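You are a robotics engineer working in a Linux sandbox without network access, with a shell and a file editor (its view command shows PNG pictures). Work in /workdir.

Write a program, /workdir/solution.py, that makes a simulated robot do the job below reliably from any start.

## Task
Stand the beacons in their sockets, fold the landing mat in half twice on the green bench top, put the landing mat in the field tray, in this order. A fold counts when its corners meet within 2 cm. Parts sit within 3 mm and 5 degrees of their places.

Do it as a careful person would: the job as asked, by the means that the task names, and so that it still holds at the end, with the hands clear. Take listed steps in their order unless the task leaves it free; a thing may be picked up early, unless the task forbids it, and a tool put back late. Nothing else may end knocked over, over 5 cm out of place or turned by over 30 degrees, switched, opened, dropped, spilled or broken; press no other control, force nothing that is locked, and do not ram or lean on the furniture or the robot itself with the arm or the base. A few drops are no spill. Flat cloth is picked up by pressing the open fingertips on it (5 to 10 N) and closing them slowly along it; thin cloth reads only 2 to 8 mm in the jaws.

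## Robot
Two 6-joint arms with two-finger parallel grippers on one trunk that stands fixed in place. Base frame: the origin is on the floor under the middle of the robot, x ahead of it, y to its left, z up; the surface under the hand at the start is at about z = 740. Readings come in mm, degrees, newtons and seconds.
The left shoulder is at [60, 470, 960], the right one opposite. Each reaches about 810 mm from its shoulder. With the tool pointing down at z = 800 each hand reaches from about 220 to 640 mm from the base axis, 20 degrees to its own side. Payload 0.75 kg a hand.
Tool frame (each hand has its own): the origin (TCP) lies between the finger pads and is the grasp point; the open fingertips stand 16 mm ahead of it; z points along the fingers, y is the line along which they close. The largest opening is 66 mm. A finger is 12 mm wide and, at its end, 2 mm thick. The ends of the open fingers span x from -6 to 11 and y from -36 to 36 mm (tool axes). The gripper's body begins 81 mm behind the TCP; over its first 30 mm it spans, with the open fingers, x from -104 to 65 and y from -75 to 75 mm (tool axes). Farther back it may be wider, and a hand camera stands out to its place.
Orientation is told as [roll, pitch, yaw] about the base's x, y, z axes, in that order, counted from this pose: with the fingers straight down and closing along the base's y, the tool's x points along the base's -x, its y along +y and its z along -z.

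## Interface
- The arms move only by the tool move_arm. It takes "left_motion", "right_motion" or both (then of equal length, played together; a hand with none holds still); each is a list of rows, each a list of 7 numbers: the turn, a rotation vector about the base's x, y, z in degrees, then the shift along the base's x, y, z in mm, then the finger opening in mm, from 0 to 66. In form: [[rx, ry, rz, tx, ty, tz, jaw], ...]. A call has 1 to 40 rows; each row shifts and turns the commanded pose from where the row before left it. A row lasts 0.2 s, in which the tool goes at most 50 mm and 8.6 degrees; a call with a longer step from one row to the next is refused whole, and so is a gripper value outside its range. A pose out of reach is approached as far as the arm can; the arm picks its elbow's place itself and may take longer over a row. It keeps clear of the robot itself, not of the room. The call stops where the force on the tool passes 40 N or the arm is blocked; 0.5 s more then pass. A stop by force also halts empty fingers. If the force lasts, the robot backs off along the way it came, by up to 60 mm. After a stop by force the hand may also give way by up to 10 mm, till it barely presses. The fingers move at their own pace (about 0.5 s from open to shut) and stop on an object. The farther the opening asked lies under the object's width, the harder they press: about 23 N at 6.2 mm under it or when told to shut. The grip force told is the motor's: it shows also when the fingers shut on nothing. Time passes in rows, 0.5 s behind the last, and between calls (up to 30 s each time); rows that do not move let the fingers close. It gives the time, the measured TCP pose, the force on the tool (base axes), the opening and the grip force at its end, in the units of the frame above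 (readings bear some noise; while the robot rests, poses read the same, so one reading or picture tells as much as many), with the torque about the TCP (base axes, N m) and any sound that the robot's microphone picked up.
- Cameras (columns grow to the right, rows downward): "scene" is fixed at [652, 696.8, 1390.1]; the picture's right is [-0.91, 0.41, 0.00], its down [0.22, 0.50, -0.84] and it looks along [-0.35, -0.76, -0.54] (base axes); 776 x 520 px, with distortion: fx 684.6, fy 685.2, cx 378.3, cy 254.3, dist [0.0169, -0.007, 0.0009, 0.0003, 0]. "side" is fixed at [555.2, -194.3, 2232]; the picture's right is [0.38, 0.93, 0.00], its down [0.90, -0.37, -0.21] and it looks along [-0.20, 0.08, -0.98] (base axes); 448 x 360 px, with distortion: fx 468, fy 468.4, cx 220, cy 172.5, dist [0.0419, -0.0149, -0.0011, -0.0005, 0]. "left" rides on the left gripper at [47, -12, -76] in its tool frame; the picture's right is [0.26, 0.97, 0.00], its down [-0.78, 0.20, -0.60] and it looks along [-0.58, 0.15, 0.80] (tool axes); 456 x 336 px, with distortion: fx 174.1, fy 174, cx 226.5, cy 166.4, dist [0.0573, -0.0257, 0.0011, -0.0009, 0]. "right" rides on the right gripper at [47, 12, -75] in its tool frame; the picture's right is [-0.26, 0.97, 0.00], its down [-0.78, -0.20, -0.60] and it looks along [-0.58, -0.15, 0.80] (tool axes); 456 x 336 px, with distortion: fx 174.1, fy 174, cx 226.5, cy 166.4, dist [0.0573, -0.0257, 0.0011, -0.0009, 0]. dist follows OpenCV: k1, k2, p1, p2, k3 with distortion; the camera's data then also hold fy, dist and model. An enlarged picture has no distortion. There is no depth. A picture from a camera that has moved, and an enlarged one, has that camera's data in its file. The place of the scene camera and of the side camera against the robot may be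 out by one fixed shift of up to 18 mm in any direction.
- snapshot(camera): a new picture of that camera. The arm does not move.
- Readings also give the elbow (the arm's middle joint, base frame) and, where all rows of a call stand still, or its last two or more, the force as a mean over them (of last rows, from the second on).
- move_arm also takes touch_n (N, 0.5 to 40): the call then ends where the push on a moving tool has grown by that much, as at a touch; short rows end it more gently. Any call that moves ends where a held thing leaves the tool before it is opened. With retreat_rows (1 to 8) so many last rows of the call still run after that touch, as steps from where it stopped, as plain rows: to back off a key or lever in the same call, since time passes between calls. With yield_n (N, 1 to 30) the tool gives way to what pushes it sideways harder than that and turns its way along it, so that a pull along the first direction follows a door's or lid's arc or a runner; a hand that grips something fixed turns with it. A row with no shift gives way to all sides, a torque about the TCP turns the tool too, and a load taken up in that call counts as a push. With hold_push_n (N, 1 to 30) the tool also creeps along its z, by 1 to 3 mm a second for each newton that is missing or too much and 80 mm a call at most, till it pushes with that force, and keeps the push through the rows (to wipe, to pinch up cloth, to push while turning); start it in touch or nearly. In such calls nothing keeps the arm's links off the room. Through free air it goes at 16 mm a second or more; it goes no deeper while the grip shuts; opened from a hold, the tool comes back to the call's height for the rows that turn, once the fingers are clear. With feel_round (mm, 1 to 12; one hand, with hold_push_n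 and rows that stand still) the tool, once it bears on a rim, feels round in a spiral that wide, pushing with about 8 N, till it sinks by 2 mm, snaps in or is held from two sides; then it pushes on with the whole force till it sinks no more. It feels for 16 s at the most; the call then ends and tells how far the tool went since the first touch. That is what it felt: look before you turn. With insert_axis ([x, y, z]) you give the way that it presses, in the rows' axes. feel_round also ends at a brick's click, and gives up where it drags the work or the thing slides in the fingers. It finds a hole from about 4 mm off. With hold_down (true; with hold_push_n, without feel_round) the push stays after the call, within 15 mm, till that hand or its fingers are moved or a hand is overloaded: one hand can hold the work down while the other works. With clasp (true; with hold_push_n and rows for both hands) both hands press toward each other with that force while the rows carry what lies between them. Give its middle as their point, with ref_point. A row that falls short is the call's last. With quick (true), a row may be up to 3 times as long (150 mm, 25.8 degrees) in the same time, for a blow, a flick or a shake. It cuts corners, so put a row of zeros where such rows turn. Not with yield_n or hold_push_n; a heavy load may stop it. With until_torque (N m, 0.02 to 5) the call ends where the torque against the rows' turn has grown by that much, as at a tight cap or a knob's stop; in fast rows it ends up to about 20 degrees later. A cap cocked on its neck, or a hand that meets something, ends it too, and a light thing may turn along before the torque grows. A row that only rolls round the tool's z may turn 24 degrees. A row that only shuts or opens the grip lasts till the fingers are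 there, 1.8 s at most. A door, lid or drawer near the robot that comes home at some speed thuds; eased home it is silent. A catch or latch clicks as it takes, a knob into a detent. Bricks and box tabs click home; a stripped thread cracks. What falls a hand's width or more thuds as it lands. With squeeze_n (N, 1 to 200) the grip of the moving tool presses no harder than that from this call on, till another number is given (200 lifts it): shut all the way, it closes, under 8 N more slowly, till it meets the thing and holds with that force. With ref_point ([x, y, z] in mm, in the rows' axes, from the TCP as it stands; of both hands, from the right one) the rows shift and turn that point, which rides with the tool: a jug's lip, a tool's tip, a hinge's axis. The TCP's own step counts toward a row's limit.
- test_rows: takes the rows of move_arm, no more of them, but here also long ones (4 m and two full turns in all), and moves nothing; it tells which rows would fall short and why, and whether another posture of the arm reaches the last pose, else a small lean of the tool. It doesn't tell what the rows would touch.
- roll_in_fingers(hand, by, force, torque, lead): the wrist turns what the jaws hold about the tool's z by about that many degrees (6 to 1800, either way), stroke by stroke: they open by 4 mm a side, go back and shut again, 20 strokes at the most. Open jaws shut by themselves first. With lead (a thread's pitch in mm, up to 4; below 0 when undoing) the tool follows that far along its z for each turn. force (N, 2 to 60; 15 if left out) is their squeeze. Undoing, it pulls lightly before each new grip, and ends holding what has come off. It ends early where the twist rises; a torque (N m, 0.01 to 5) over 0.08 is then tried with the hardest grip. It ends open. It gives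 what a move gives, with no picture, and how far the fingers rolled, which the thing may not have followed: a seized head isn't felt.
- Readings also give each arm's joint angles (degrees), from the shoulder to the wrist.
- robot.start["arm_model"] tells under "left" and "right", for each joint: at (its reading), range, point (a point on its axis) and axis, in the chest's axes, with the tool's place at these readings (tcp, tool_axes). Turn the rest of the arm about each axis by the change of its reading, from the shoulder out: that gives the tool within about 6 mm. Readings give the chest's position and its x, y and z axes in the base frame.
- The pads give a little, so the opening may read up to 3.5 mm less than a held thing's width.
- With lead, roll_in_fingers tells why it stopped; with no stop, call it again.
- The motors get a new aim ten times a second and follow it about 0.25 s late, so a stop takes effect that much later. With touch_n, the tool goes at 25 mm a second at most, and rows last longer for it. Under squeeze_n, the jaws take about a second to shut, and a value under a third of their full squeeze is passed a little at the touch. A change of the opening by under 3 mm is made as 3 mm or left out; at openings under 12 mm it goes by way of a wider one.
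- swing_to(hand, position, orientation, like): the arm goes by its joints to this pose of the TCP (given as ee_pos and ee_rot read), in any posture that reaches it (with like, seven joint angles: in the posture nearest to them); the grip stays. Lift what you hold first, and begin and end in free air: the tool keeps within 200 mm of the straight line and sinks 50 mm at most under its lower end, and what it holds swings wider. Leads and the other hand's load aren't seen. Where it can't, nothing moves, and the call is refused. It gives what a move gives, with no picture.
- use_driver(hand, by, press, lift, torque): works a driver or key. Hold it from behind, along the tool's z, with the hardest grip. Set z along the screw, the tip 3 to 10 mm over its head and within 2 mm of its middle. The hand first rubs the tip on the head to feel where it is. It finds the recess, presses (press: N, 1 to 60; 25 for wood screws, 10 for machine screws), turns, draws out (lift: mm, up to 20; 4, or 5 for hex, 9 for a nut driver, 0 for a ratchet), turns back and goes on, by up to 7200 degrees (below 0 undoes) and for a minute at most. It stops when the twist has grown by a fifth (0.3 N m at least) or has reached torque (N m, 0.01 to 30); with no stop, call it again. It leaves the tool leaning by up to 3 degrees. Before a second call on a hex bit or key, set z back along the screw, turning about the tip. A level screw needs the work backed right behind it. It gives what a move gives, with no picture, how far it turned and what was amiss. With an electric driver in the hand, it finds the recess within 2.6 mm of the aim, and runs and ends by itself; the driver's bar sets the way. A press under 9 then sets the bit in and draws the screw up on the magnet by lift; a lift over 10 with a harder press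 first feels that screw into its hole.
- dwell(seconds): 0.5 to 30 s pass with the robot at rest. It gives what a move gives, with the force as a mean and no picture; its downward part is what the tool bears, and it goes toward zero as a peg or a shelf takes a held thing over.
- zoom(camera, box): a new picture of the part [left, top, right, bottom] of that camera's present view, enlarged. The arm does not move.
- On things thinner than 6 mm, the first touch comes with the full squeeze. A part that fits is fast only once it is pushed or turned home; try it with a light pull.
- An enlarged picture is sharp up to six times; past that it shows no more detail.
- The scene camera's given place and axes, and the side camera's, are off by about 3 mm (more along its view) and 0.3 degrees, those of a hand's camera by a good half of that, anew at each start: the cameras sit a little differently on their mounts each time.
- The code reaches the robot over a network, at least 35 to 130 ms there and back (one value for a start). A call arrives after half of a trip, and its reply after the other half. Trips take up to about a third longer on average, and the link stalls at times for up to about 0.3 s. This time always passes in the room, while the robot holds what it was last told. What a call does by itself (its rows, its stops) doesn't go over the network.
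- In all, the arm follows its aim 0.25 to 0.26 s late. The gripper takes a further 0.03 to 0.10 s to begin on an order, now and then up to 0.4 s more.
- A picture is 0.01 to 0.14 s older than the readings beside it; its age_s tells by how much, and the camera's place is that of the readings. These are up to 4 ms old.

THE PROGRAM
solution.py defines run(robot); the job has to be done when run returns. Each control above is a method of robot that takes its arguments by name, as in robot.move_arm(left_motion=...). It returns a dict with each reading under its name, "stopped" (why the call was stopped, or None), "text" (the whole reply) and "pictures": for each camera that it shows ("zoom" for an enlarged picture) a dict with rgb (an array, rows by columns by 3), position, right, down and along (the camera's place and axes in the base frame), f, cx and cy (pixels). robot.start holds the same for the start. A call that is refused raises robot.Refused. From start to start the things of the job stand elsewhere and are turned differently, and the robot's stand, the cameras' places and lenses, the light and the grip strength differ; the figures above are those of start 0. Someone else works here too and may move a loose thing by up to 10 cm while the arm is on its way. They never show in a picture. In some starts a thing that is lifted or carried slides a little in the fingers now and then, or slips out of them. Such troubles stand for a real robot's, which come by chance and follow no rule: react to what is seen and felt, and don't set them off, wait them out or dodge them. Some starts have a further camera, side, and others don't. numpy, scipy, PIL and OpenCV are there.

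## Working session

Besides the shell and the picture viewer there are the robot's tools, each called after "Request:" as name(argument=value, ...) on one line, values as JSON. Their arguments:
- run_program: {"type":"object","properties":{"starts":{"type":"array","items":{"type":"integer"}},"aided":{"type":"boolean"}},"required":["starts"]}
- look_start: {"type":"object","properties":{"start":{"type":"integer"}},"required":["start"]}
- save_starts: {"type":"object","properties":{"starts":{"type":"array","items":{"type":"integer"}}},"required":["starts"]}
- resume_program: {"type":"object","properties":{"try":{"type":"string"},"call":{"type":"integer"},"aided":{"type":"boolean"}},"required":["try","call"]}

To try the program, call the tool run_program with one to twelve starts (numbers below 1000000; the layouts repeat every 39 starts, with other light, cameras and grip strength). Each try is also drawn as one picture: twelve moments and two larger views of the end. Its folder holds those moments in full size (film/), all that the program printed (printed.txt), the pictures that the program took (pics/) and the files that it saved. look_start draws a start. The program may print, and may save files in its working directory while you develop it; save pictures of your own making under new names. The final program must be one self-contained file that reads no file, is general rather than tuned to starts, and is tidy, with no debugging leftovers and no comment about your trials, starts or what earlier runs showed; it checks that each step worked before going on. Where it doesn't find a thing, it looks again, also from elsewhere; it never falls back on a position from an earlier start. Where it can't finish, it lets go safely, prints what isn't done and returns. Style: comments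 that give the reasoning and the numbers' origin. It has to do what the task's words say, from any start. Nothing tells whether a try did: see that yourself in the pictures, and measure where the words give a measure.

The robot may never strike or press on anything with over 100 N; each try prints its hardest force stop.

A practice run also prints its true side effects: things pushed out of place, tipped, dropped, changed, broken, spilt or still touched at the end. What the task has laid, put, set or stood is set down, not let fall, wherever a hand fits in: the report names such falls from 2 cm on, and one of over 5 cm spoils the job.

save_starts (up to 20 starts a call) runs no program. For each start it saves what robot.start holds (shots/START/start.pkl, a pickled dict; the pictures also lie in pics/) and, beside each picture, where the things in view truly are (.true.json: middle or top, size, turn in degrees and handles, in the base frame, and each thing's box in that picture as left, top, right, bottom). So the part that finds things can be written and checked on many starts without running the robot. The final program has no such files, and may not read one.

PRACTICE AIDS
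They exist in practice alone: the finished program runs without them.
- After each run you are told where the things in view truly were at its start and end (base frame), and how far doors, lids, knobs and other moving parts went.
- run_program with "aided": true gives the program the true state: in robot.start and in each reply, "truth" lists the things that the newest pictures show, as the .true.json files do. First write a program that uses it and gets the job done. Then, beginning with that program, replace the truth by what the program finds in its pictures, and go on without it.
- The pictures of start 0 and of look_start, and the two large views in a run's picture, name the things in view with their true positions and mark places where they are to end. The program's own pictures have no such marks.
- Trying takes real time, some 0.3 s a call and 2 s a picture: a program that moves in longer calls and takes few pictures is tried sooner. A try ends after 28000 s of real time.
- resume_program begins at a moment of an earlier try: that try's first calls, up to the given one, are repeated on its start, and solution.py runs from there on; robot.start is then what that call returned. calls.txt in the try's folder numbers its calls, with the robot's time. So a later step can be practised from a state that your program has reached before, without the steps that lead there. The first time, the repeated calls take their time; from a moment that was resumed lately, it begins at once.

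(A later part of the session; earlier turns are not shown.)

View /workdir/view/scene_0.png

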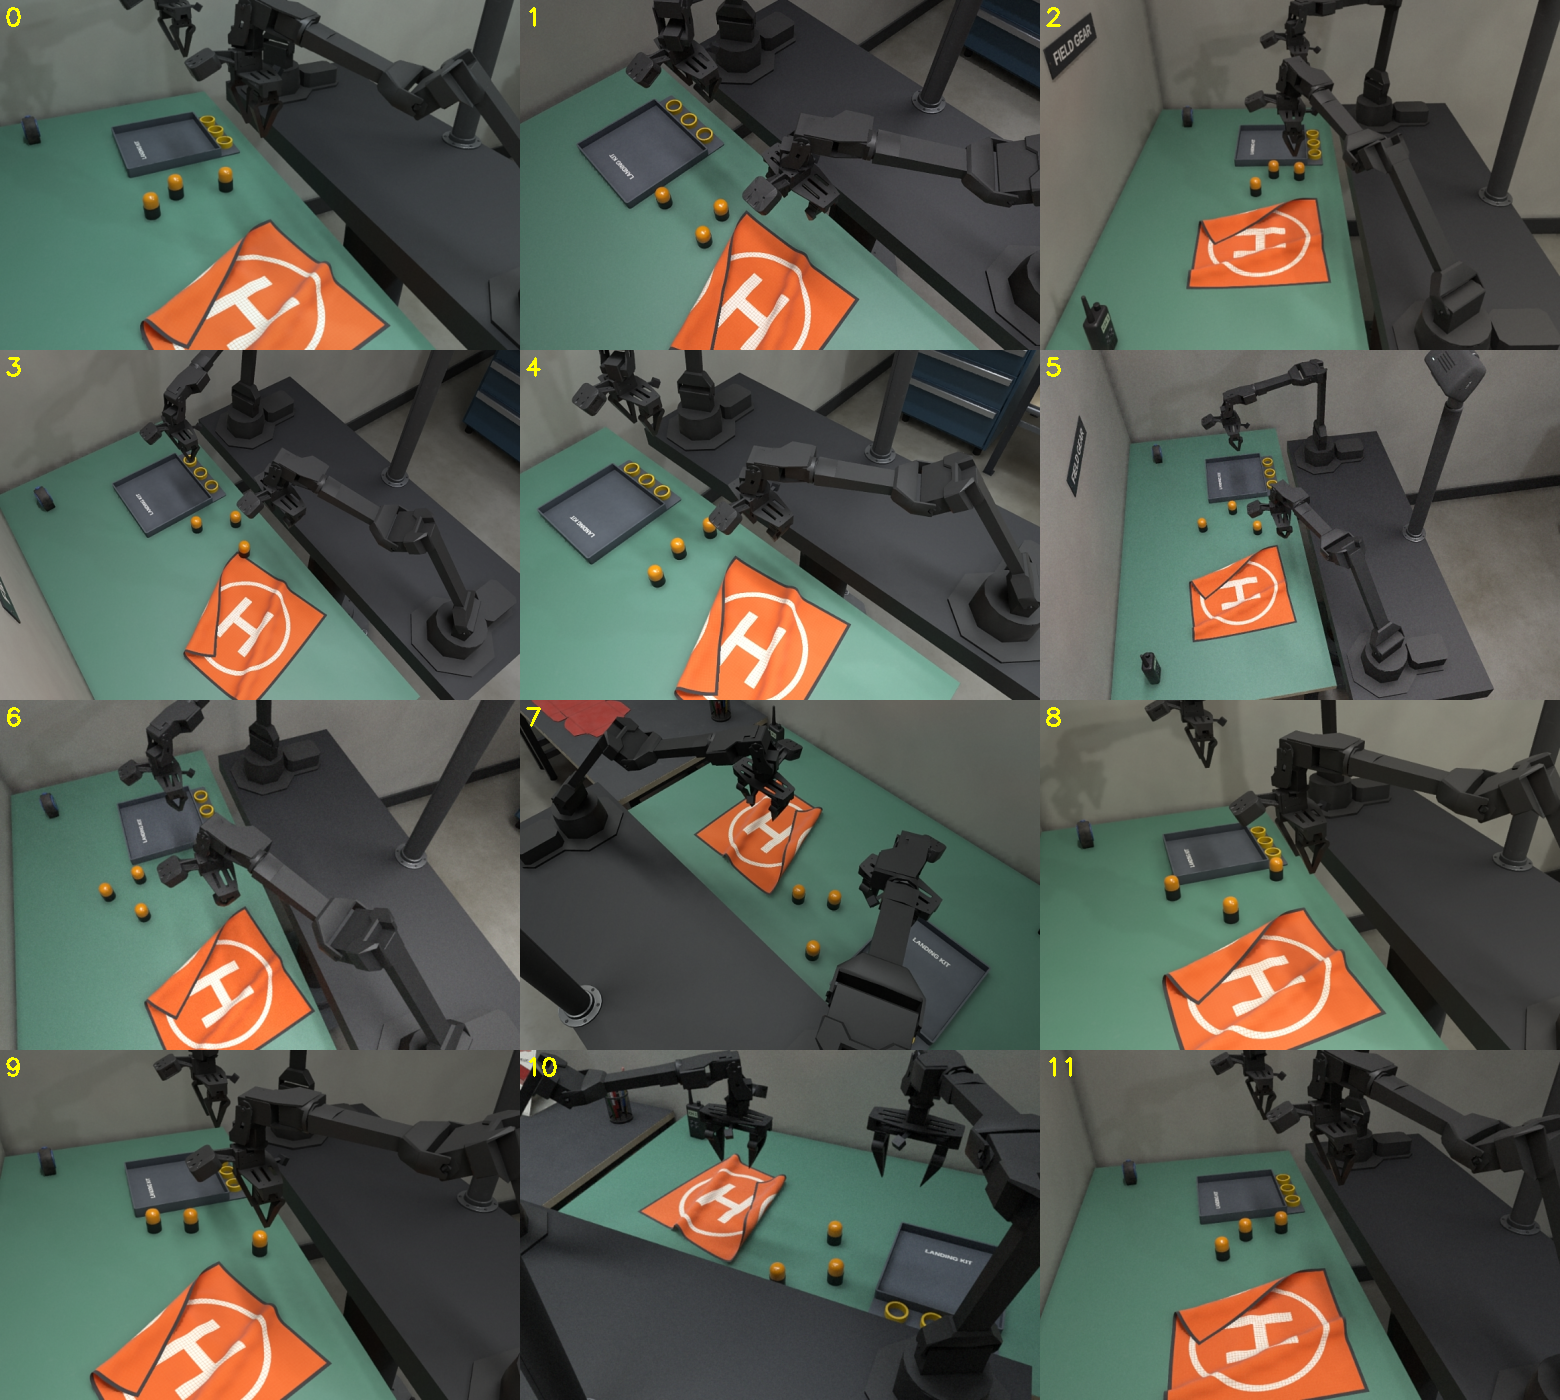

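View /workdir/view/scene_12.png

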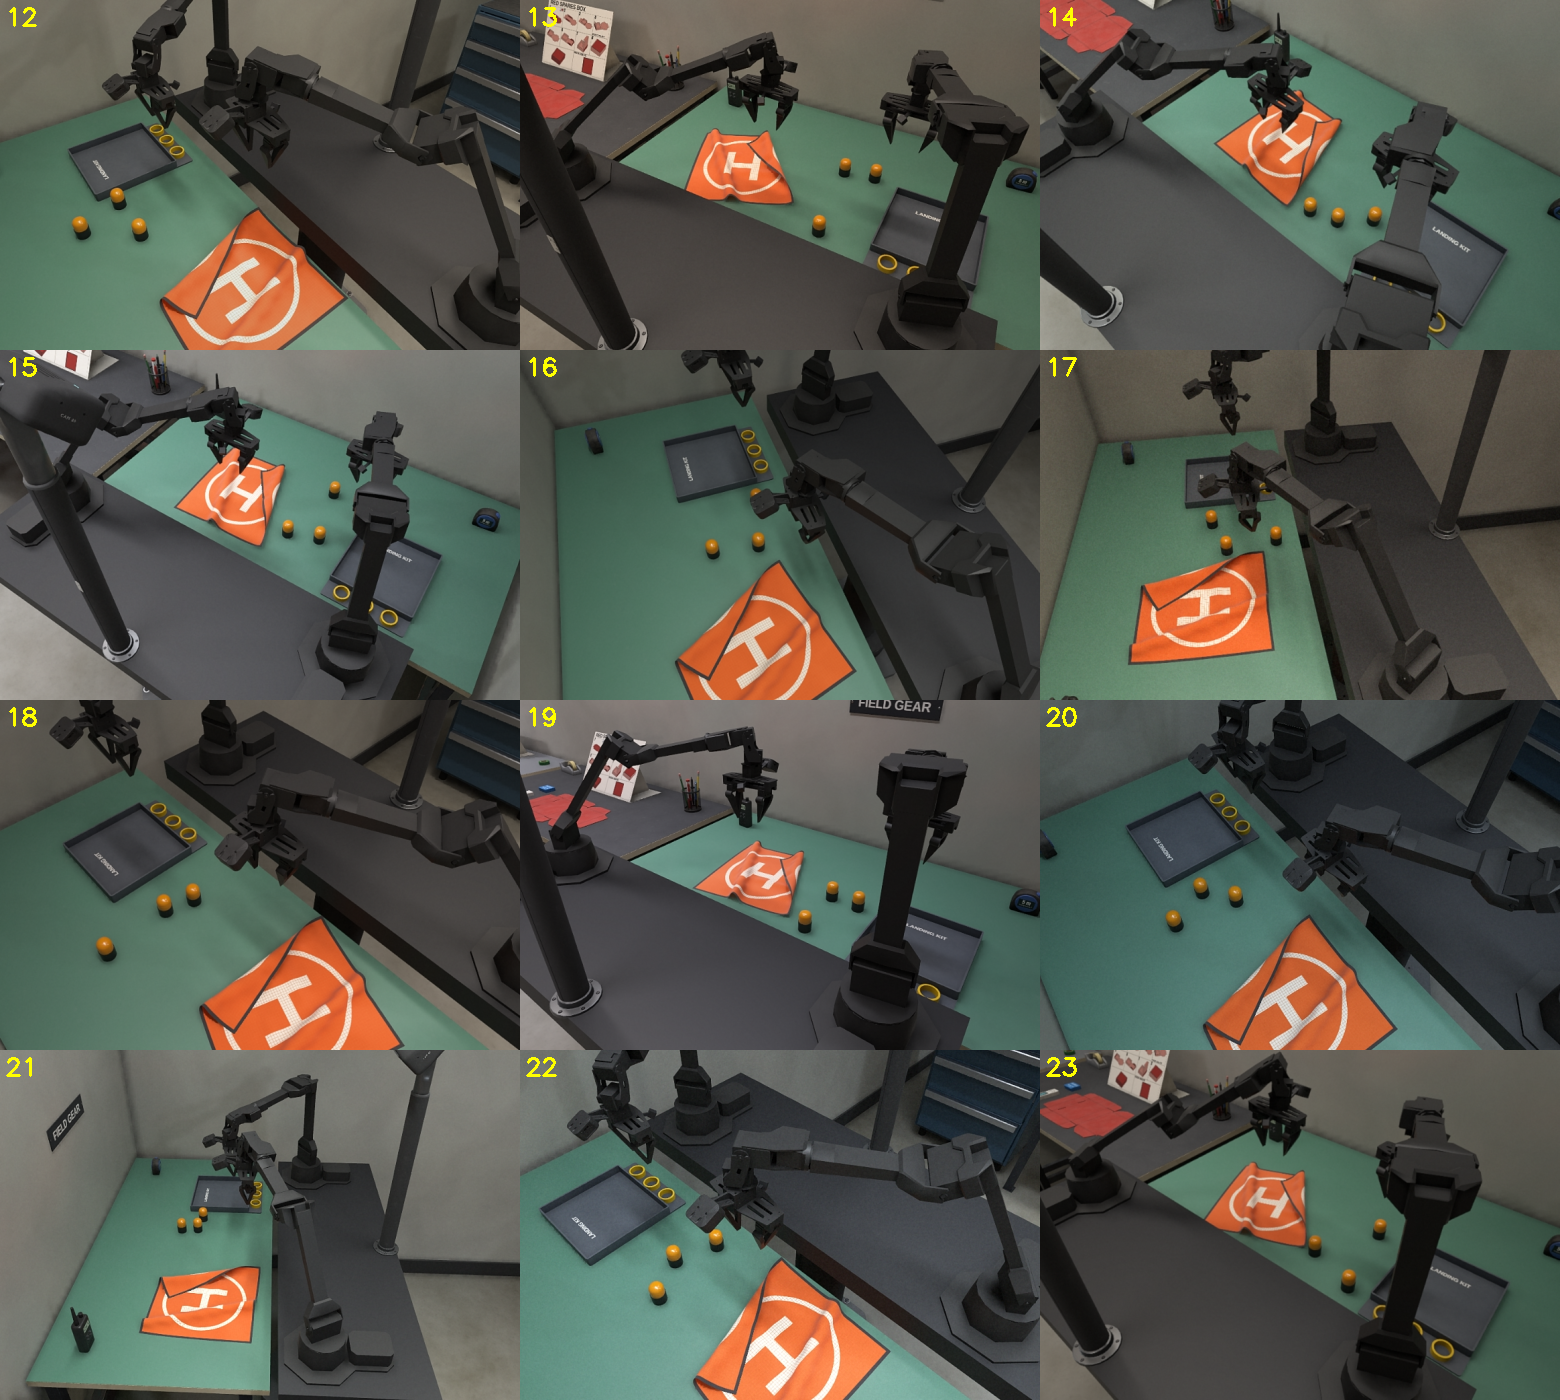

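View /workdir/view/scene_24.png

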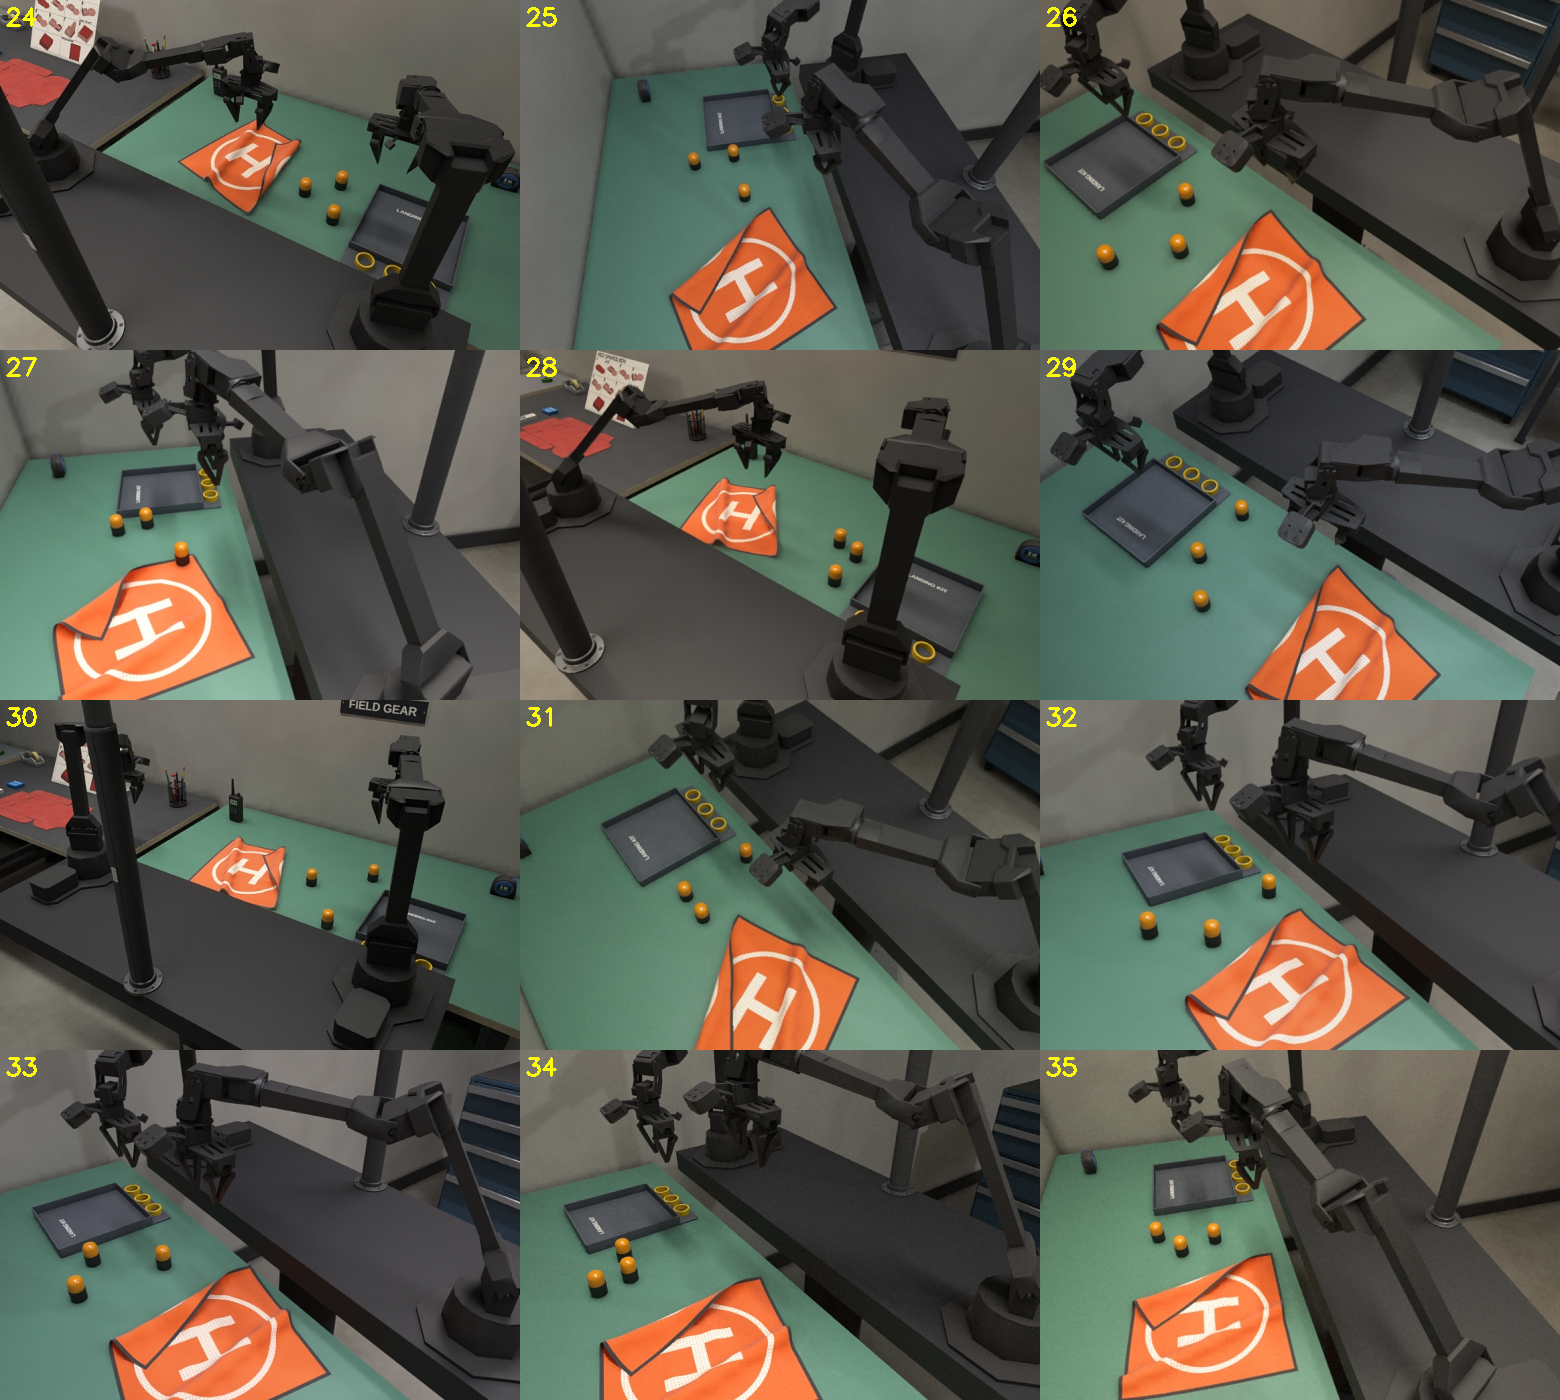

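```bash
cd /workdir; cat > dev/summ.py <<'E'
import pickle, numpy as np, cv2, json, glob
def load(i): return pickle.load(open(f'/workdir/shots/{i}/start.pkl','rb'))
def truth(i):
    things=[]
    for f in glob.glob(f'/workdir/shots/{i}/pics/*.true.json'):
        for t in json.load(open(f))['things']:
            t.pop('box',None)
            if t not in things: things.append(t)
    return things
if __name__=='__main__':
  for i in range(39):
    s=load(i); T=truth(i)
    m=[t for t in T if t['name']=='landing mat'][0]
    oc=np.array(m['own_corners'])
    d=oc[3]-oc[0]
    tr=[t for t in T if t['name']=='field tray' and 'centre' in t][0]
    b=[t for t in T if t['name']=='green bench top'][0]
    print(i,len(s['pictures']),'c0',oc[0].astype(int),'c1',oc[1].astype(int),'c2',oc[2].astype(int),'ang %.0f len %.0f'%(np.degrees(np.arctan2(d[1],d[0])),np.linalg.norm(d)),'tray',tr['centre'],tr['yaw'],'bench',b['top'],'B',[tuple(int(v) for v in t['centre'][:2]) for t in T if t['name']=='landing beacon'], set(t['name'] for t in T)-{'landing mat','field tray','green bench top','landing beacon'}, s['pictures']['scene']['position'].astype(int), int(s['pictures']['scene']['f']))
E
python3 dev/summ.py
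```

```text
0 4 c0 [235 317 740] c1 [302 -12 751] c2 [563 222 741] ang 11 len 360 tray [399.0, -445.0, 754.0] -90.0 bench [548.0, -120.0, 740.0] B [(463, -194), (345, -174), (533, -145)] set() [ 652  696 1390] 684
1 4 c0 [301 219 740] c1 [ 343 -115  753] c2 [621  99 741] ang 6 len 360 tray [399.0, -445.0, 754.0] -90.0 bench [548.0, -120.0, 740.0] B [(468, -121), (392, -150), (476, -273)] set() [ 678  347 1723] 676
2 4 c0 [263 219 740] c1 [ 279 -117  753] c2 [573  75 741] ang 2 len 360 tray [399.0, -445.0, 754.0] -90.0 bench [548.0, -120.0, 740.0] B [(331, -243), (415, -256), (470, -159)] set() [ 371 1047 1628] 701
3 4 c0 [249 216 740] c1 [ 343 -113  740] c2 [581 135 741] ang 14 len 360 tray [399.0, -445.0, 754.0] -90.0 bench [548.0, -120.0, 740.0] B [(329, -92), (402, -257), (287, -202)] set() [ 745  548 2016] 701
4 4 c0 [242 228 740] c1 [ 289 -107  751] c2 [562 111 741] ang 7 len 360 tray [399.0, -495.0, 754.0] -90.0 bench [548.0, -170.0, 740.0] B [(278, -213), (379, -223), (469, -201)] set() [ 711  387 1670] 637
5 4 c0 [283 242 740] c1 [300 -95 753] c2 [592  98 741] ang 2 len 359 tray [399.0, -495.0, 754.0] -90.0 bench [548.0, -170.0, 740.0] B [(367, -181), (456, -305), (582, -232)] set() [ 436 1022 2218] 701
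6 4 c0 [208 274 740] c1 [273 -57 751] c2 [534 176 741] ang 10 len 360 tray [399.0, -445.0, 754.0] -90.0 bench [548.0, -120.0, 740.0] B [(551, -129), (634, -231), (537, -257)] set() [ 435  467 1736] 579
7 4 c0 [300 297 740] c1 [312 -40 753] c2 [608 149 741] ang 1 len 360 tray [399.0, -445.0, 754.0] -90.0 bench [548.0, -120.0, 740.0] B [(272, -239), (366, -99), (423, -178)] set() [-102 -492 1727] 614
8 4 c0 [257 231 740] c1 [ 283 -105  752] c2 [570  95 741] ang 4 len 360 tray [399.0, -445.0, 754.0] -90.0 bench [548.0, -120.0, 740.0] B [(452, -133), (564, -270), (298, -267)] set() [ 619  720 1398] 690
9 4 c0 [269 239 740] c1 [394 -79 752] c2 [609 198 741] ang 20 len 360 tray [399.0, -445.0, 754.0] -90.0 bench [548.0, -120.0, 740.0] B [(294, -92), (513, -254), (426, -226)] set() [ 576  692 1454] 696
10 4 c0 [345 335 740] c1 [264   8 752] c2 [601 107 741] ang -15 len 360 tray [399.0, -445.0, 754.0] -90.0 bench [548.0, -120.0, 740.0] B [(255, -115), (442, -183), (318, -227)] set() [-415 -418 1508] 701
11 4 c0 [281 293 740] c1 [266 -44 751] c2 [574 120 741] ang -4 len 360 tray [399.0, -445.0, 754.0] -90.0 bench [548.0, -120.0, 740.0] B [(335, -239), (434, -226), (502, -154)] set() [ 524  735 1417] 646
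12 4 c0 [201 255 740] c1 [204 -82 752] c2 [505  99 741] ang 0 len 360 tray [399.0, -495.0, 754.0] -90.0 bench [548.0, -170.0, 740.0] B [(507, -319), (622, -275), (505, -183)] set() [ 672  541 1575] 612
13 4 c0 [211 231 740] c1 [354 -75 753] c2 [552 215 741] ang 24 len 360 tray [399.0, -445.0, 754.0] -90.0 bench [548.0, -120.0, 740.0] B [(292, -180), (579, -245), (560, -151)] set() [-386 -420 1542] 577
14 4 c0 [307 235 740] c1 [ 281 -102  751] c2 [596  51 741] ang -5 len 359 tray [399.0, -495.0, 754.0] -90.0 bench [548.0, -170.0, 740.0] B [(407, -307), (339, -234), (316, -157)] set() [-155 -495 1720] 596
15 4 c0 [272 247 740] c1 [286 -91 752] c2 [580  99 741] ang 1 len 360 tray [399.0, -445.0, 754.0] -90.0 bench [548.0, -120.0, 740.0] B [(416, -225), (383, -130), (615, -176)] set() [-456 -552 1917] 701
16 4 c0 [251 296 740] c1 [327 -33 752] c2 [581 209 741] ang 12 len 360 tray [399.0, -445.0, 754.0] -90.0 bench [548.0, -120.0, 740.0] B [(328, -244), (367, -95), (492, -114)] set() [ 511  465 1702] 595
17 4 c0 [324 262 740] c1 [314 -74 753] c2 [621  95 741] ang -3 len 359 tray [399.0, -445.0, 754.0] -90.0 bench [548.0, -120.0, 740.0] B [(424, -99), (465, -223), (271, -117)] set() [ 378  920 1781] 701
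18 4 c0 [315 384 740] c1 [204  67 753] c2 [548 135 741] ang -20 len 359 tray [399.0, -445.0, 754.0] -90.0 bench [548.0, -120.0, 740.0] B [(400, -185), (471, -207), (638, -199)] set() [ 758  419 1664] 675
19 4 c0 [282 221 740] c1 [ 333 -113  753] c2 [604 109 741] ang 8 len 359 tray [399.0, -445.0, 754.0] -90.0 bench [548.0, -120.0, 740.0] B [(316, -177), (485, -252), (488, -166)] set() [-398 -585 1406] 577
20 4 c0 [311 267 740] c1 [294 -69 752] c2 [604  93 741] ang -4 len 360 tray [399.0, -495.0, 754.0] -90.0 bench [548.0, -170.0, 740.0] B [(581, -246), (480, -294), (421, -218)] set() [ 666  369 1701] 644
21 4 c0 [257 369 740] c1 [239  32 753] c2 [551 193 741] ang -4 len 360 tray [399.0, -445.0, 754.0] -90.0 bench [548.0, -120.0, 740.0] B [(500, -187), (564, -182), (487, -261)] set() [ 220 1316 1922] 701
22 4 c0 [222 349 740] c1 [206  13 752] c2 [516 176 741] ang -4 len 360 tray [399.0, -445.0, 754.0] -90.0 bench [548.0, -120.0, 740.0] B [(488, -116), (397, -173), (292, -136)] set() [ 700  461 1630] 648
23 4 c0 [212 223 740] c1 [341 -88 752] c2 [551 192 741] ang 22 len 360 tray [399.0, -445.0, 754.0] -90.0 bench [548.0, -120.0, 740.0] B [(296, -259), (518, -220), (343, -118)] set() [-304 -581 1524] 588
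24 4 c0 [341 282 740] c1 [258 -44 752] c2 [594  55 741] ang -15 len 359 tray [399.0, -445.0, 754.0] -90.0 bench [548.0, -120.0, 740.0] B [(364, -251), (421, -139), (504, -220)] set() [-359 -436 1563] 578
25 4 c0 [266 253 740] c1 [383 -62 752] c2 [604 210 741] ang 20 len 360 tray [399.0, -445.0, 754.0] -90.0 bench [548.0, -120.0, 740.0] B [(467, -274), (594, -262), (452, -113)] set() [ 477  522 1675] 548
26 4 c0 [334 302 740] c1 [265 -28 753] c2 [598  84 741] ang -13 len 360 tray [399.0, -445.0, 754.0] -90.0 bench [548.0, -120.0, 740.0] B [(483, -104), (377, -205), (603, -201)] set() [ 724  450 1637] 678
27 4 c0 [250 227 740] c1 [ 347 -116  740] c2 [551 126 741] ang 12 len 360 tray [399.0, -445.0, 754.0] -90.0 bench [548.0, -120.0, 740.0] B [(543, -246), (465, -264), (375, -89)] set() [ 353  742 1442] 619
28 4 c0 [202 240 740] c1 [329 -72 752] c2 [542 207 741] ang 22 len 360 tray [399.0, -445.0, 754.0] -90.0 bench [548.0, -120.0, 740.0] B [(490, -182), (465, -249), (346, -250)] set() [-341 -571 1492] 582
29 4 c0 [334 375 740] c1 [253  49 753] c2 [589 150 741] ang -14 len 359 tray [399.0, -445.0, 754.0] -90.0 bench [548.0, -120.0, 740.0] B [(286, -241), (449, -238), (536, -140)] set() [ 765  301 1706] 654
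30 4 c0 [252 274 740] c1 [296 -61 751] c2 [571 154 741] ang 7 len 359 tray [399.0, -445.0, 754.0] -90.0 bench [548.0, -120.0, 740.0] B [(309, -230), (488, -90), (624, -255)] {'pen', 'red spares box lid flap', 'pen pot', 'marker pen', 'pencil'} [-735 -633 1618] 701
31 4 c0 [259 214 740] c1 [394 -94 752] c2 [600 190 741] ang 23 len 360 tray [399.0, -445.0, 754.0] -90.0 bench [548.0, -120.0, 740.0] B [(471, -223), (469, -142), (273, -230)] set() [ 642  389 1719] 642
32 4 c0 [218 221 740] c1 [ 251 -115  753] c2 [534  91 741] ang 5 len 359 tray [399.0, -445.0, 754.0] -90.0 bench [548.0, -120.0, 740.0] B [(474, -119), (282, -214), (582, -216)] set() [ 744  642 1415] 701
33 4 c0 [268 329 740] c1 [203  -2 751] c2 [533 114 741] ang -12 len 360 tray [399.0, -445.0, 754.0] -90.0 bench [548.0, -120.0, 740.0] B [(564, -150), (364, -136), (494, -253)] set() [ 699  662 1414] 659
34 4 c0 [344 340 740] c1 [253  15 753] c2 [592 105 741] ang -17 len 360 tray [399.0, -445.0, 754.0] -90.0 bench [548.0, -120.0, 740.0] B [(498, -162), (572, -155), (483, -245)] set() [ 685  686 1382] 650
35 4 c0 [261 271 740] c1 [242 -67 753] c2 [554  95 741] ang -4 len 360 tray [399.0, -445.0, 754.0] -90.0 bench [548.0, -120.0, 740.0] B [(477, -139), (385, -165), (539, -211)] set() [ 382  678 1523] 594
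36 4 c0 [222 293 740] c1 [227 -44 751] c2 [525 139 741] ang 0 len 359 tray [399.0, -445.0, 754.0] -90.0 bench [548.0, -120.0, 740.0] B [(507, -257), (434, -238), (604, -230)] set() [-320 -433 1602] 580
37 4 c0 [350 337 740] c1 [217  27 752] c2 [565  72 741] ang -24 len 360 tray [399.0, -445.0, 754.0] -90.0 bench [548.0, -120.0, 740.0] B [(425, -264), (458, -138), (432, -76)] set() [ 733  477 1599] 649
38 4 c0 [238 198 740] c1 [ 202 -137  752] c2 [521   8 741] ang -7 len 360 tray [399.0, -545.0, 754.0] -90.0 bench [548.0, -220.0, 740.0] B [(330, -351), (505, -340), (472, -124)] {'pen', 'red spares box lid flap', 'pen pot', 'marker pen', 'pencil'} [ 499  722 1689] 701
```

View /workdir/view/side_0.png

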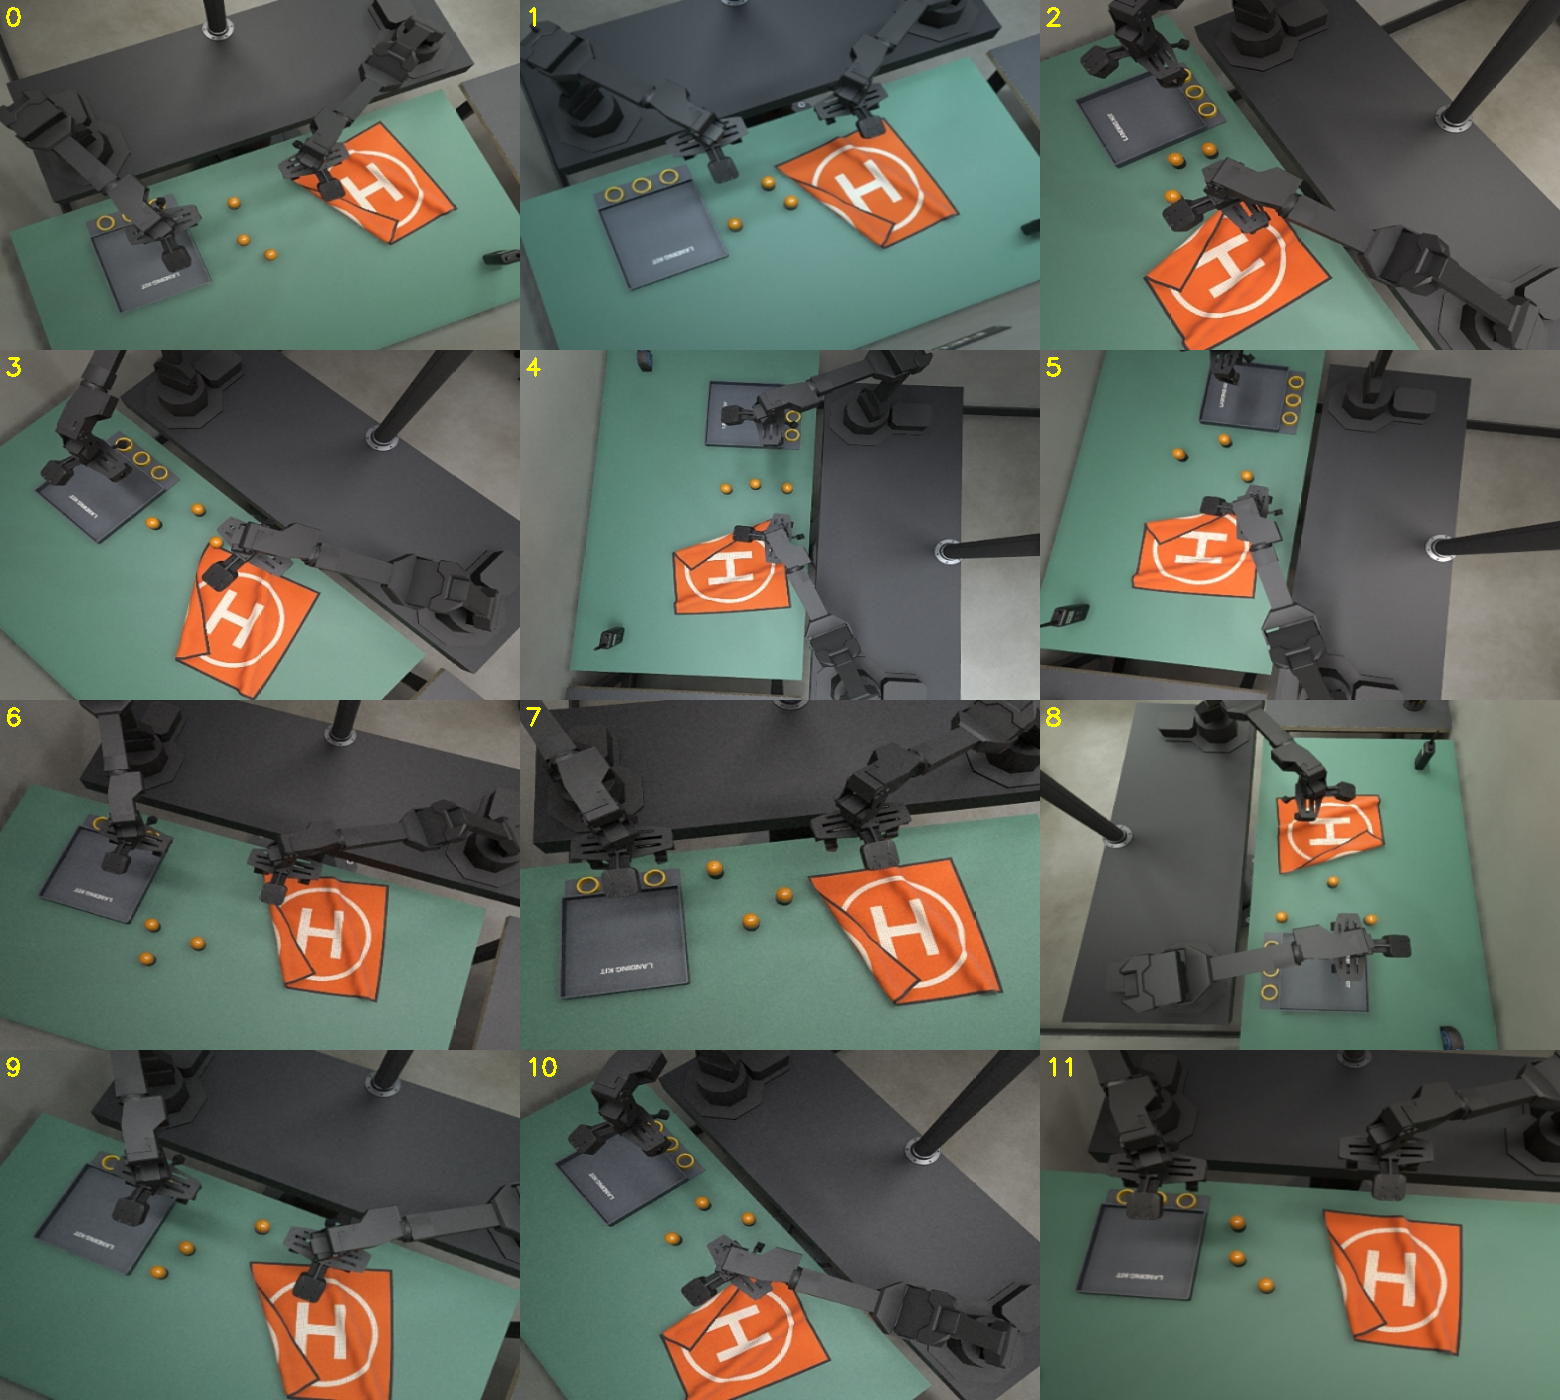

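```bash
cd /workdir; python3 -c "
import sys; sys.path.insert(0,'dev')
from summ import *
for i in range(39):
    s=load(i); p=s['pictures']['side']; q=s['pictures']['left']; r=s['pictures']['scene']
    print(i,p['position'].astype(int),p['along'].round(2),p['f'],p['rgb'].shape, r['rgb'].shape, q['f'],q['rgb'].shape, s['left_ee_pos'],s['left_ee_rot'])
"
```

```text
0 [ 555 -194 2232] [-0.2   0.08 -0.98] 468.0 (360, 448, 3) (520, 776, 3) 174.1 (336, 456, 3) [354.0, 20.0, 1012.7] [0.7, 0.4, 0.0]
1 [ 751 -282 2172] [-0.27  0.11 -0.96] 498.4 (360, 448, 3) (520, 776, 3) 174.1 (336, 456, 3) [349.1, 58.7, 996.0] [0.6, 0.4, 0.0]
2 [ 384  254 1848] [-0.18 -0.3  -0.94] 405.4 (360, 448, 3) (520, 776, 3) 174.1 (336, 456, 3) [353.5, 25.5, 1028.3] [0.8, 0.5, 0.0]
3 [ 361   82 1895] [-0.14 -0.14 -0.98] 365.1 (360, 448, 3) (520, 776, 3) 174.1 (336, 456, 3) [289.8, 17.9, 1046.0] [0.6, 0.3, 0.0]
4 [ 297   72 2250] [ 0.01 -0.12 -0.99] 411.0 (360, 448, 3) (520, 776, 3) 174.1 (336, 456, 3) [288.9, -8.7, 948.6] [0.7, 0.5, -0.1]
5 [ 180  107 1875] [ 0.02 -0.15 -0.99] 323.8 (360, 448, 3) (520, 776, 3) 174.1 (336, 456, 3) [288.5, -14.4, 948.5] [0.8, 0.4, -0.2]
6 [ 728   89 2198] [-0.3  -0.11 -0.95] 494.8 (360, 448, 3) (520, 776, 3) 174.1 (336, 456, 3) [353.5, 21.6, 1000.5] [0.7, 0.4, 0.0]
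7 [ 707 -166 1826] [-0.37  0.05 -0.93] 443.6 (360, 448, 3) (520, 776, 3) 174.1 (336, 456, 3) [353.1, 26.5, 1022.8] [0.8, 0.5, -0.1]
8 [ 343 -408 1861] [-0.01  0.29 -0.96] 309.5 (360, 448, 3) (520, 776, 3) 174.1 (336, 456, 3) [351.3, 41.2, 981.3] [0.8, 0.5, -0.1]
9 [ 544    2 1877] [-0.23 -0.11 -0.97] 410.0 (360, 448, 3) (520, 776, 3) 174.1 (336, 456, 3) [349.7, 51.5, 970.0] [0.6, 0.5, -0.2]
10 [ 347  114 1887] [-0.13 -0.17 -0.98] 383.2 (360, 448, 3) (520, 776, 3) 174.1 (336, 456, 3) [353.1, 24.3, 978.5] [0.8, 0.5, -0.1]
11 [ 704  -72 1831] [-0.35 -0.03 -0.94] 415.1 (360, 448, 3) (520, 776, 3) 174.1 (336, 456, 3) [288.2, 33.2, 1052.5] [0.7, 0.4, 0.0]
12 [ 706 -208 1849] [-0.3   0.04 -0.95] 441.0 (360, 448, 3) (520, 776, 3) 174.1 (336, 456, 3) [289.4, 22.6, 1043.8] [0.7, 0.2, 0.0]
13 [ 709 -134 2198] [-0.3   0.03 -0.95] 498.4 (360, 448, 3) (520, 776, 3) 174.1 (336, 456, 3) [354.6, 11.4, 1007.1] [0.6, 0.6, -0.2]
14 [ 304  254 1840] [-0.08 -0.34 -0.94] 344.8 (360, 448, 3) (520, 776, 3) 174.1 (336, 456, 3) [353.4, 2.0, 968.9] [0.6, 0.5, -0.2]
15 [ 413  168 1875] [-0.22 -0.17 -0.96] 411.2 (360, 448, 3) (520, 776, 3) 174.1 (336, 456, 3) [289.9, 7.4, 1047.8] [0.7, 0.4, -0.1]
16 [ 305  179 2227] [-0.05 -0.19 -0.98] 498.4 (360, 448, 3) (520, 776, 3) 174.1 (336, 456, 3) [289.6, 8.7, 948.9] [0.7, 0.4, -0.1]
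17 [ 619 -314 1834] [-0.3   0.19 -0.93] 313.7 (360, 448, 3) (520, 776, 3) 174.1 (336, 456, 3) [353.1, 24.1, 973.2] [0.6, 0.4, -0.1]
18 [ 588 -151 1888] [-0.19  0.05 -0.98] 497.8 (360, 448, 3) (520, 776, 3) 174.1 (336, 456, 3) [353.4, 26.8, 997.9] [0.8, 0.5, 0.0]
19 [ 660  -22 2213] [-0.24 -0.03 -0.97] 498.4 (360, 448, 3) (520, 776, 3) 174.1 (336, 456, 3) [352.5, 30.6, 1009.7] [0.7, 0.6, -0.1]
20 [ 320  -64 1913] [-0.01 -0.04 -1.  ] 381.9 (360, 448, 3) (520, 776, 3) 174.1 (336, 456, 3) [289.1, -9.8, 947.8] [0.9, 0.4, -0.2]
21 [ 557 -543 2159] [-0.18  0.3  -0.93] 372.8 (360, 448, 3) (520, 776, 3) 174.1 (336, 456, 3) [288.2, 32.6, 1067.0] [0.7, 0.4, -0.1]
22 [ 549    2 2231] [-0.17 -0.1  -0.98] 498.4 (360, 448, 3) (520, 776, 3) 174.1 (336, 456, 3) [349.2, 59.6, 996.1] [0.7, 0.4, 0.0]
23 [ 725    0 2193] [-0.29 -0.05 -0.95] 498.4 (360, 448, 3) (520, 776, 3) 174.1 (336, 456, 3) [353.7, 16.8, 1027.7] [0.7, 0.5, -0.1]
24 [ 641   48 1844] [-0.32 -0.15 -0.94] 407.9 (360, 448, 3) (520, 776, 3) 174.1 (336, 456, 3) [353.5, 12.3, 987.4] [0.7, 0.4, -0.1]
25 [ 302  -19 1908] [ 0.02 -0.01 -1.  ] 364.0 (360, 448, 3) (520, 776, 3) 174.1 (336, 456, 3) [288.0, 38.5, 1078.0] [0.8, 0.3, -0.1]
26 [ 146 -406 1848] [ 0.14  0.32 -0.94] 407.4 (360, 448, 3) (520, 776, 3) 174.1 (336, 456, 3) [346.6, 74.6, 1041.3] [0.5, 0.4, 0.0]
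27 [ 350 -226 2253] [-0.02  0.11 -0.99] 388.5 (360, 448, 3) (520, 776, 3) 174.1 (336, 456, 3) [289.4, 20.6, 1054.8] [0.8, 0.4, -0.1]
28 [ 650  -15 1850] [-0.3  -0.04 -0.95] 381.7 (360, 448, 3) (520, 776, 3) 174.1 (336, 456, 3) [353.7, 13.2, 991.9] [0.8, 0.4, -0.1]
29 [ 458  135 2232] [-0.16 -0.1  -0.98] 498.4 (360, 448, 3) (520, 776, 3) 174.1 (336, 456, 3) [350.4, 49.7, 1004.6] [0.6, 0.4, -0.1]
30 [ 130  -91 1981] [ 0.06  0.06 -1.  ] 440.3 (360, 448, 3) (520, 776, 3) 174.1 (336, 456, 3) [385.7, 624.5, 932.4] [-0.8, 2.0, 0.0]
31 [ 414 -485 2199] [-0.06  0.28 -0.96] 386.6 (360, 448, 3) (520, 776, 3) 174.1 (336, 456, 3) [289.1, 8.5, 948.5] [0.7, 0.5, -0.1]
32 [ 513 -208 2240] [-0.17  0.09 -0.98] 434.1 (360, 448, 3) (520, 776, 3) 174.1 (336, 456, 3) [352.5, 35.2, 1010.9] [0.8, 0.4, -0.1]
33 [ 393  103 2240] [-0.12 -0.14 -0.98] 498.4 (360, 448, 3) (520, 776, 3) 174.1 (336, 456, 3) [349.9, 57.1, 1023.0] [0.7, 0.4, 0.0]
34 [ 678   23 1828] [-0.28 -0.1  -0.95] 402.0 (360, 448, 3) (520, 776, 3) 174.1 (336, 456, 3) [287.9, 37.5, 1065.9] [0.7, 0.3, 0.0]
35 [ 217   21 1896] [-0.04 -0.06 -1.  ] 424.7 (360, 448, 3) (520, 776, 3) 174.1 (336, 456, 3) [290.2, 5.7, 1065.5] [0.8, 0.4, -0.1]
36 [ 266  300 1830] [-0.   -0.34 -0.94] 310.8 (360, 448, 3) (520, 776, 3) 174.1 (336, 456, 3) [348.6, 58.8, 987.6] [0.7, 0.5, -0.1]
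37 [ 446   31 2244] [-0.12 -0.06 -0.99] 479.7 (360, 448, 3) (520, 776, 3) 174.1 (336, 456, 3) [348.6, 61.3, 1006.3] [0.7, 0.5, 0.0]
38 [  76 -336 1960] [ 0.18  0.18 -0.97] 389.1 (360, 448, 3) (520, 776, 3) 174.1 (336, 456, 3) [409.5, 559.4, 942.8] [-0.5, 2.0, 0.0]
```

Request:
save_starts(starts=[39,40,41,42,78,79,80,117,118,1000,1001,5003,77777,123456,500000,654321,999999,31337,4242,271828])

```text
shots/39: start.pkl, pics/000_scene.true.json, pics/000_right.true.json, pics/000_left.true.json, pics/000_side.true.json
shots/40: start.pkl, pics/000_scene.true.json, pics/000_right.true.json, pics/000_left.true.json, pics/000_side.true.json
shots/41: start.pkl, pics/000_scene.true.json, pics/000_right.true.json, pics/000_left.true.json, pics/000_side.true.json
shots/42: start.pkl, pics/000_scene.true.json, pics/000_right.true.json, pics/000_left.true.json, pics/000_side.true.json
shots/78: start.pkl, pics/000_scene.true.json, pics/000_right.true.json, pics/000_left.true.json, pics/000_side.true.json
shots/79: start.pkl, pics/000_scene.true.json, pics/000_right.true.json, pics/000_left.true.json, pics/000_side.true.json
shots/80: start.pkl, pics/000_scene.true.json, pics/000_right.true.json, pics/000_left.true.json, pics/000_side.true.json
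shots/117: start.pkl, pics/000_scene.true.json, pics/000_right.true.json, pics/000_left.true.json, pics/000_side.true.json
shots/118: start.pkl, pics/000_scene.true.json, pics/000_right.true.json, pics/000_left.true.json, pics/000_side.true.json
shots/1000: start.pkl, pics/000_scene.true.json, pics/000_right.true.json, pics/000_left.true.json, pics/000_side.true.json
shots/1001: start.pkl, pics/000_scene.true.json, pics/000_right.true.json, pics/000_left.true.json, pics/000_side.true.json
shots/5003: start.pkl, pics/000_scene.true.json, pics/000_right.true.json, pics/000_left.true.json, pics/000_side.true.json
shots/77777: start.pkl, pics/000_scene.true.json, pics/000_right.true.json, pics/000_left.true.json, pics/000_side.true.json
shots/123456: start.pkl, pics/000_scene.true.json, pics/000_right.true.json, pics/000_left.true.json, pics/000_side.true.json
shots/500000: start.pkl, pics/000_scene.true.json, pics/000_right.true.json, pics/000_left.true.json, pics/000_side.true.json
shots/654321: start.pkl, pics/000_scene.true.json, pics/000_right.true.json, pics/000_left.true.json, pics/000_side.true.json
shots/999999: start.pkl, pics/000_scene.true.json, pics/000_right.true.json, pics/000_left.true.json, pics/000_side.true.json
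shots/31337: start.pkl, pics/000_scene.true.json, pics/000_right.true.json, pics/000_left.true.json, pics/000_side.true.json
shots/4242: start.pkl, pics/000_scene.true.json, pics/000_right.true.json, pics/000_left.true.json, pics/000_side.true.json
shots/271828: start.pkl, pics/000_scene.true.json, pics/000_right.true.json, pics/000_left.true.json, pics/000_side.true.json
```

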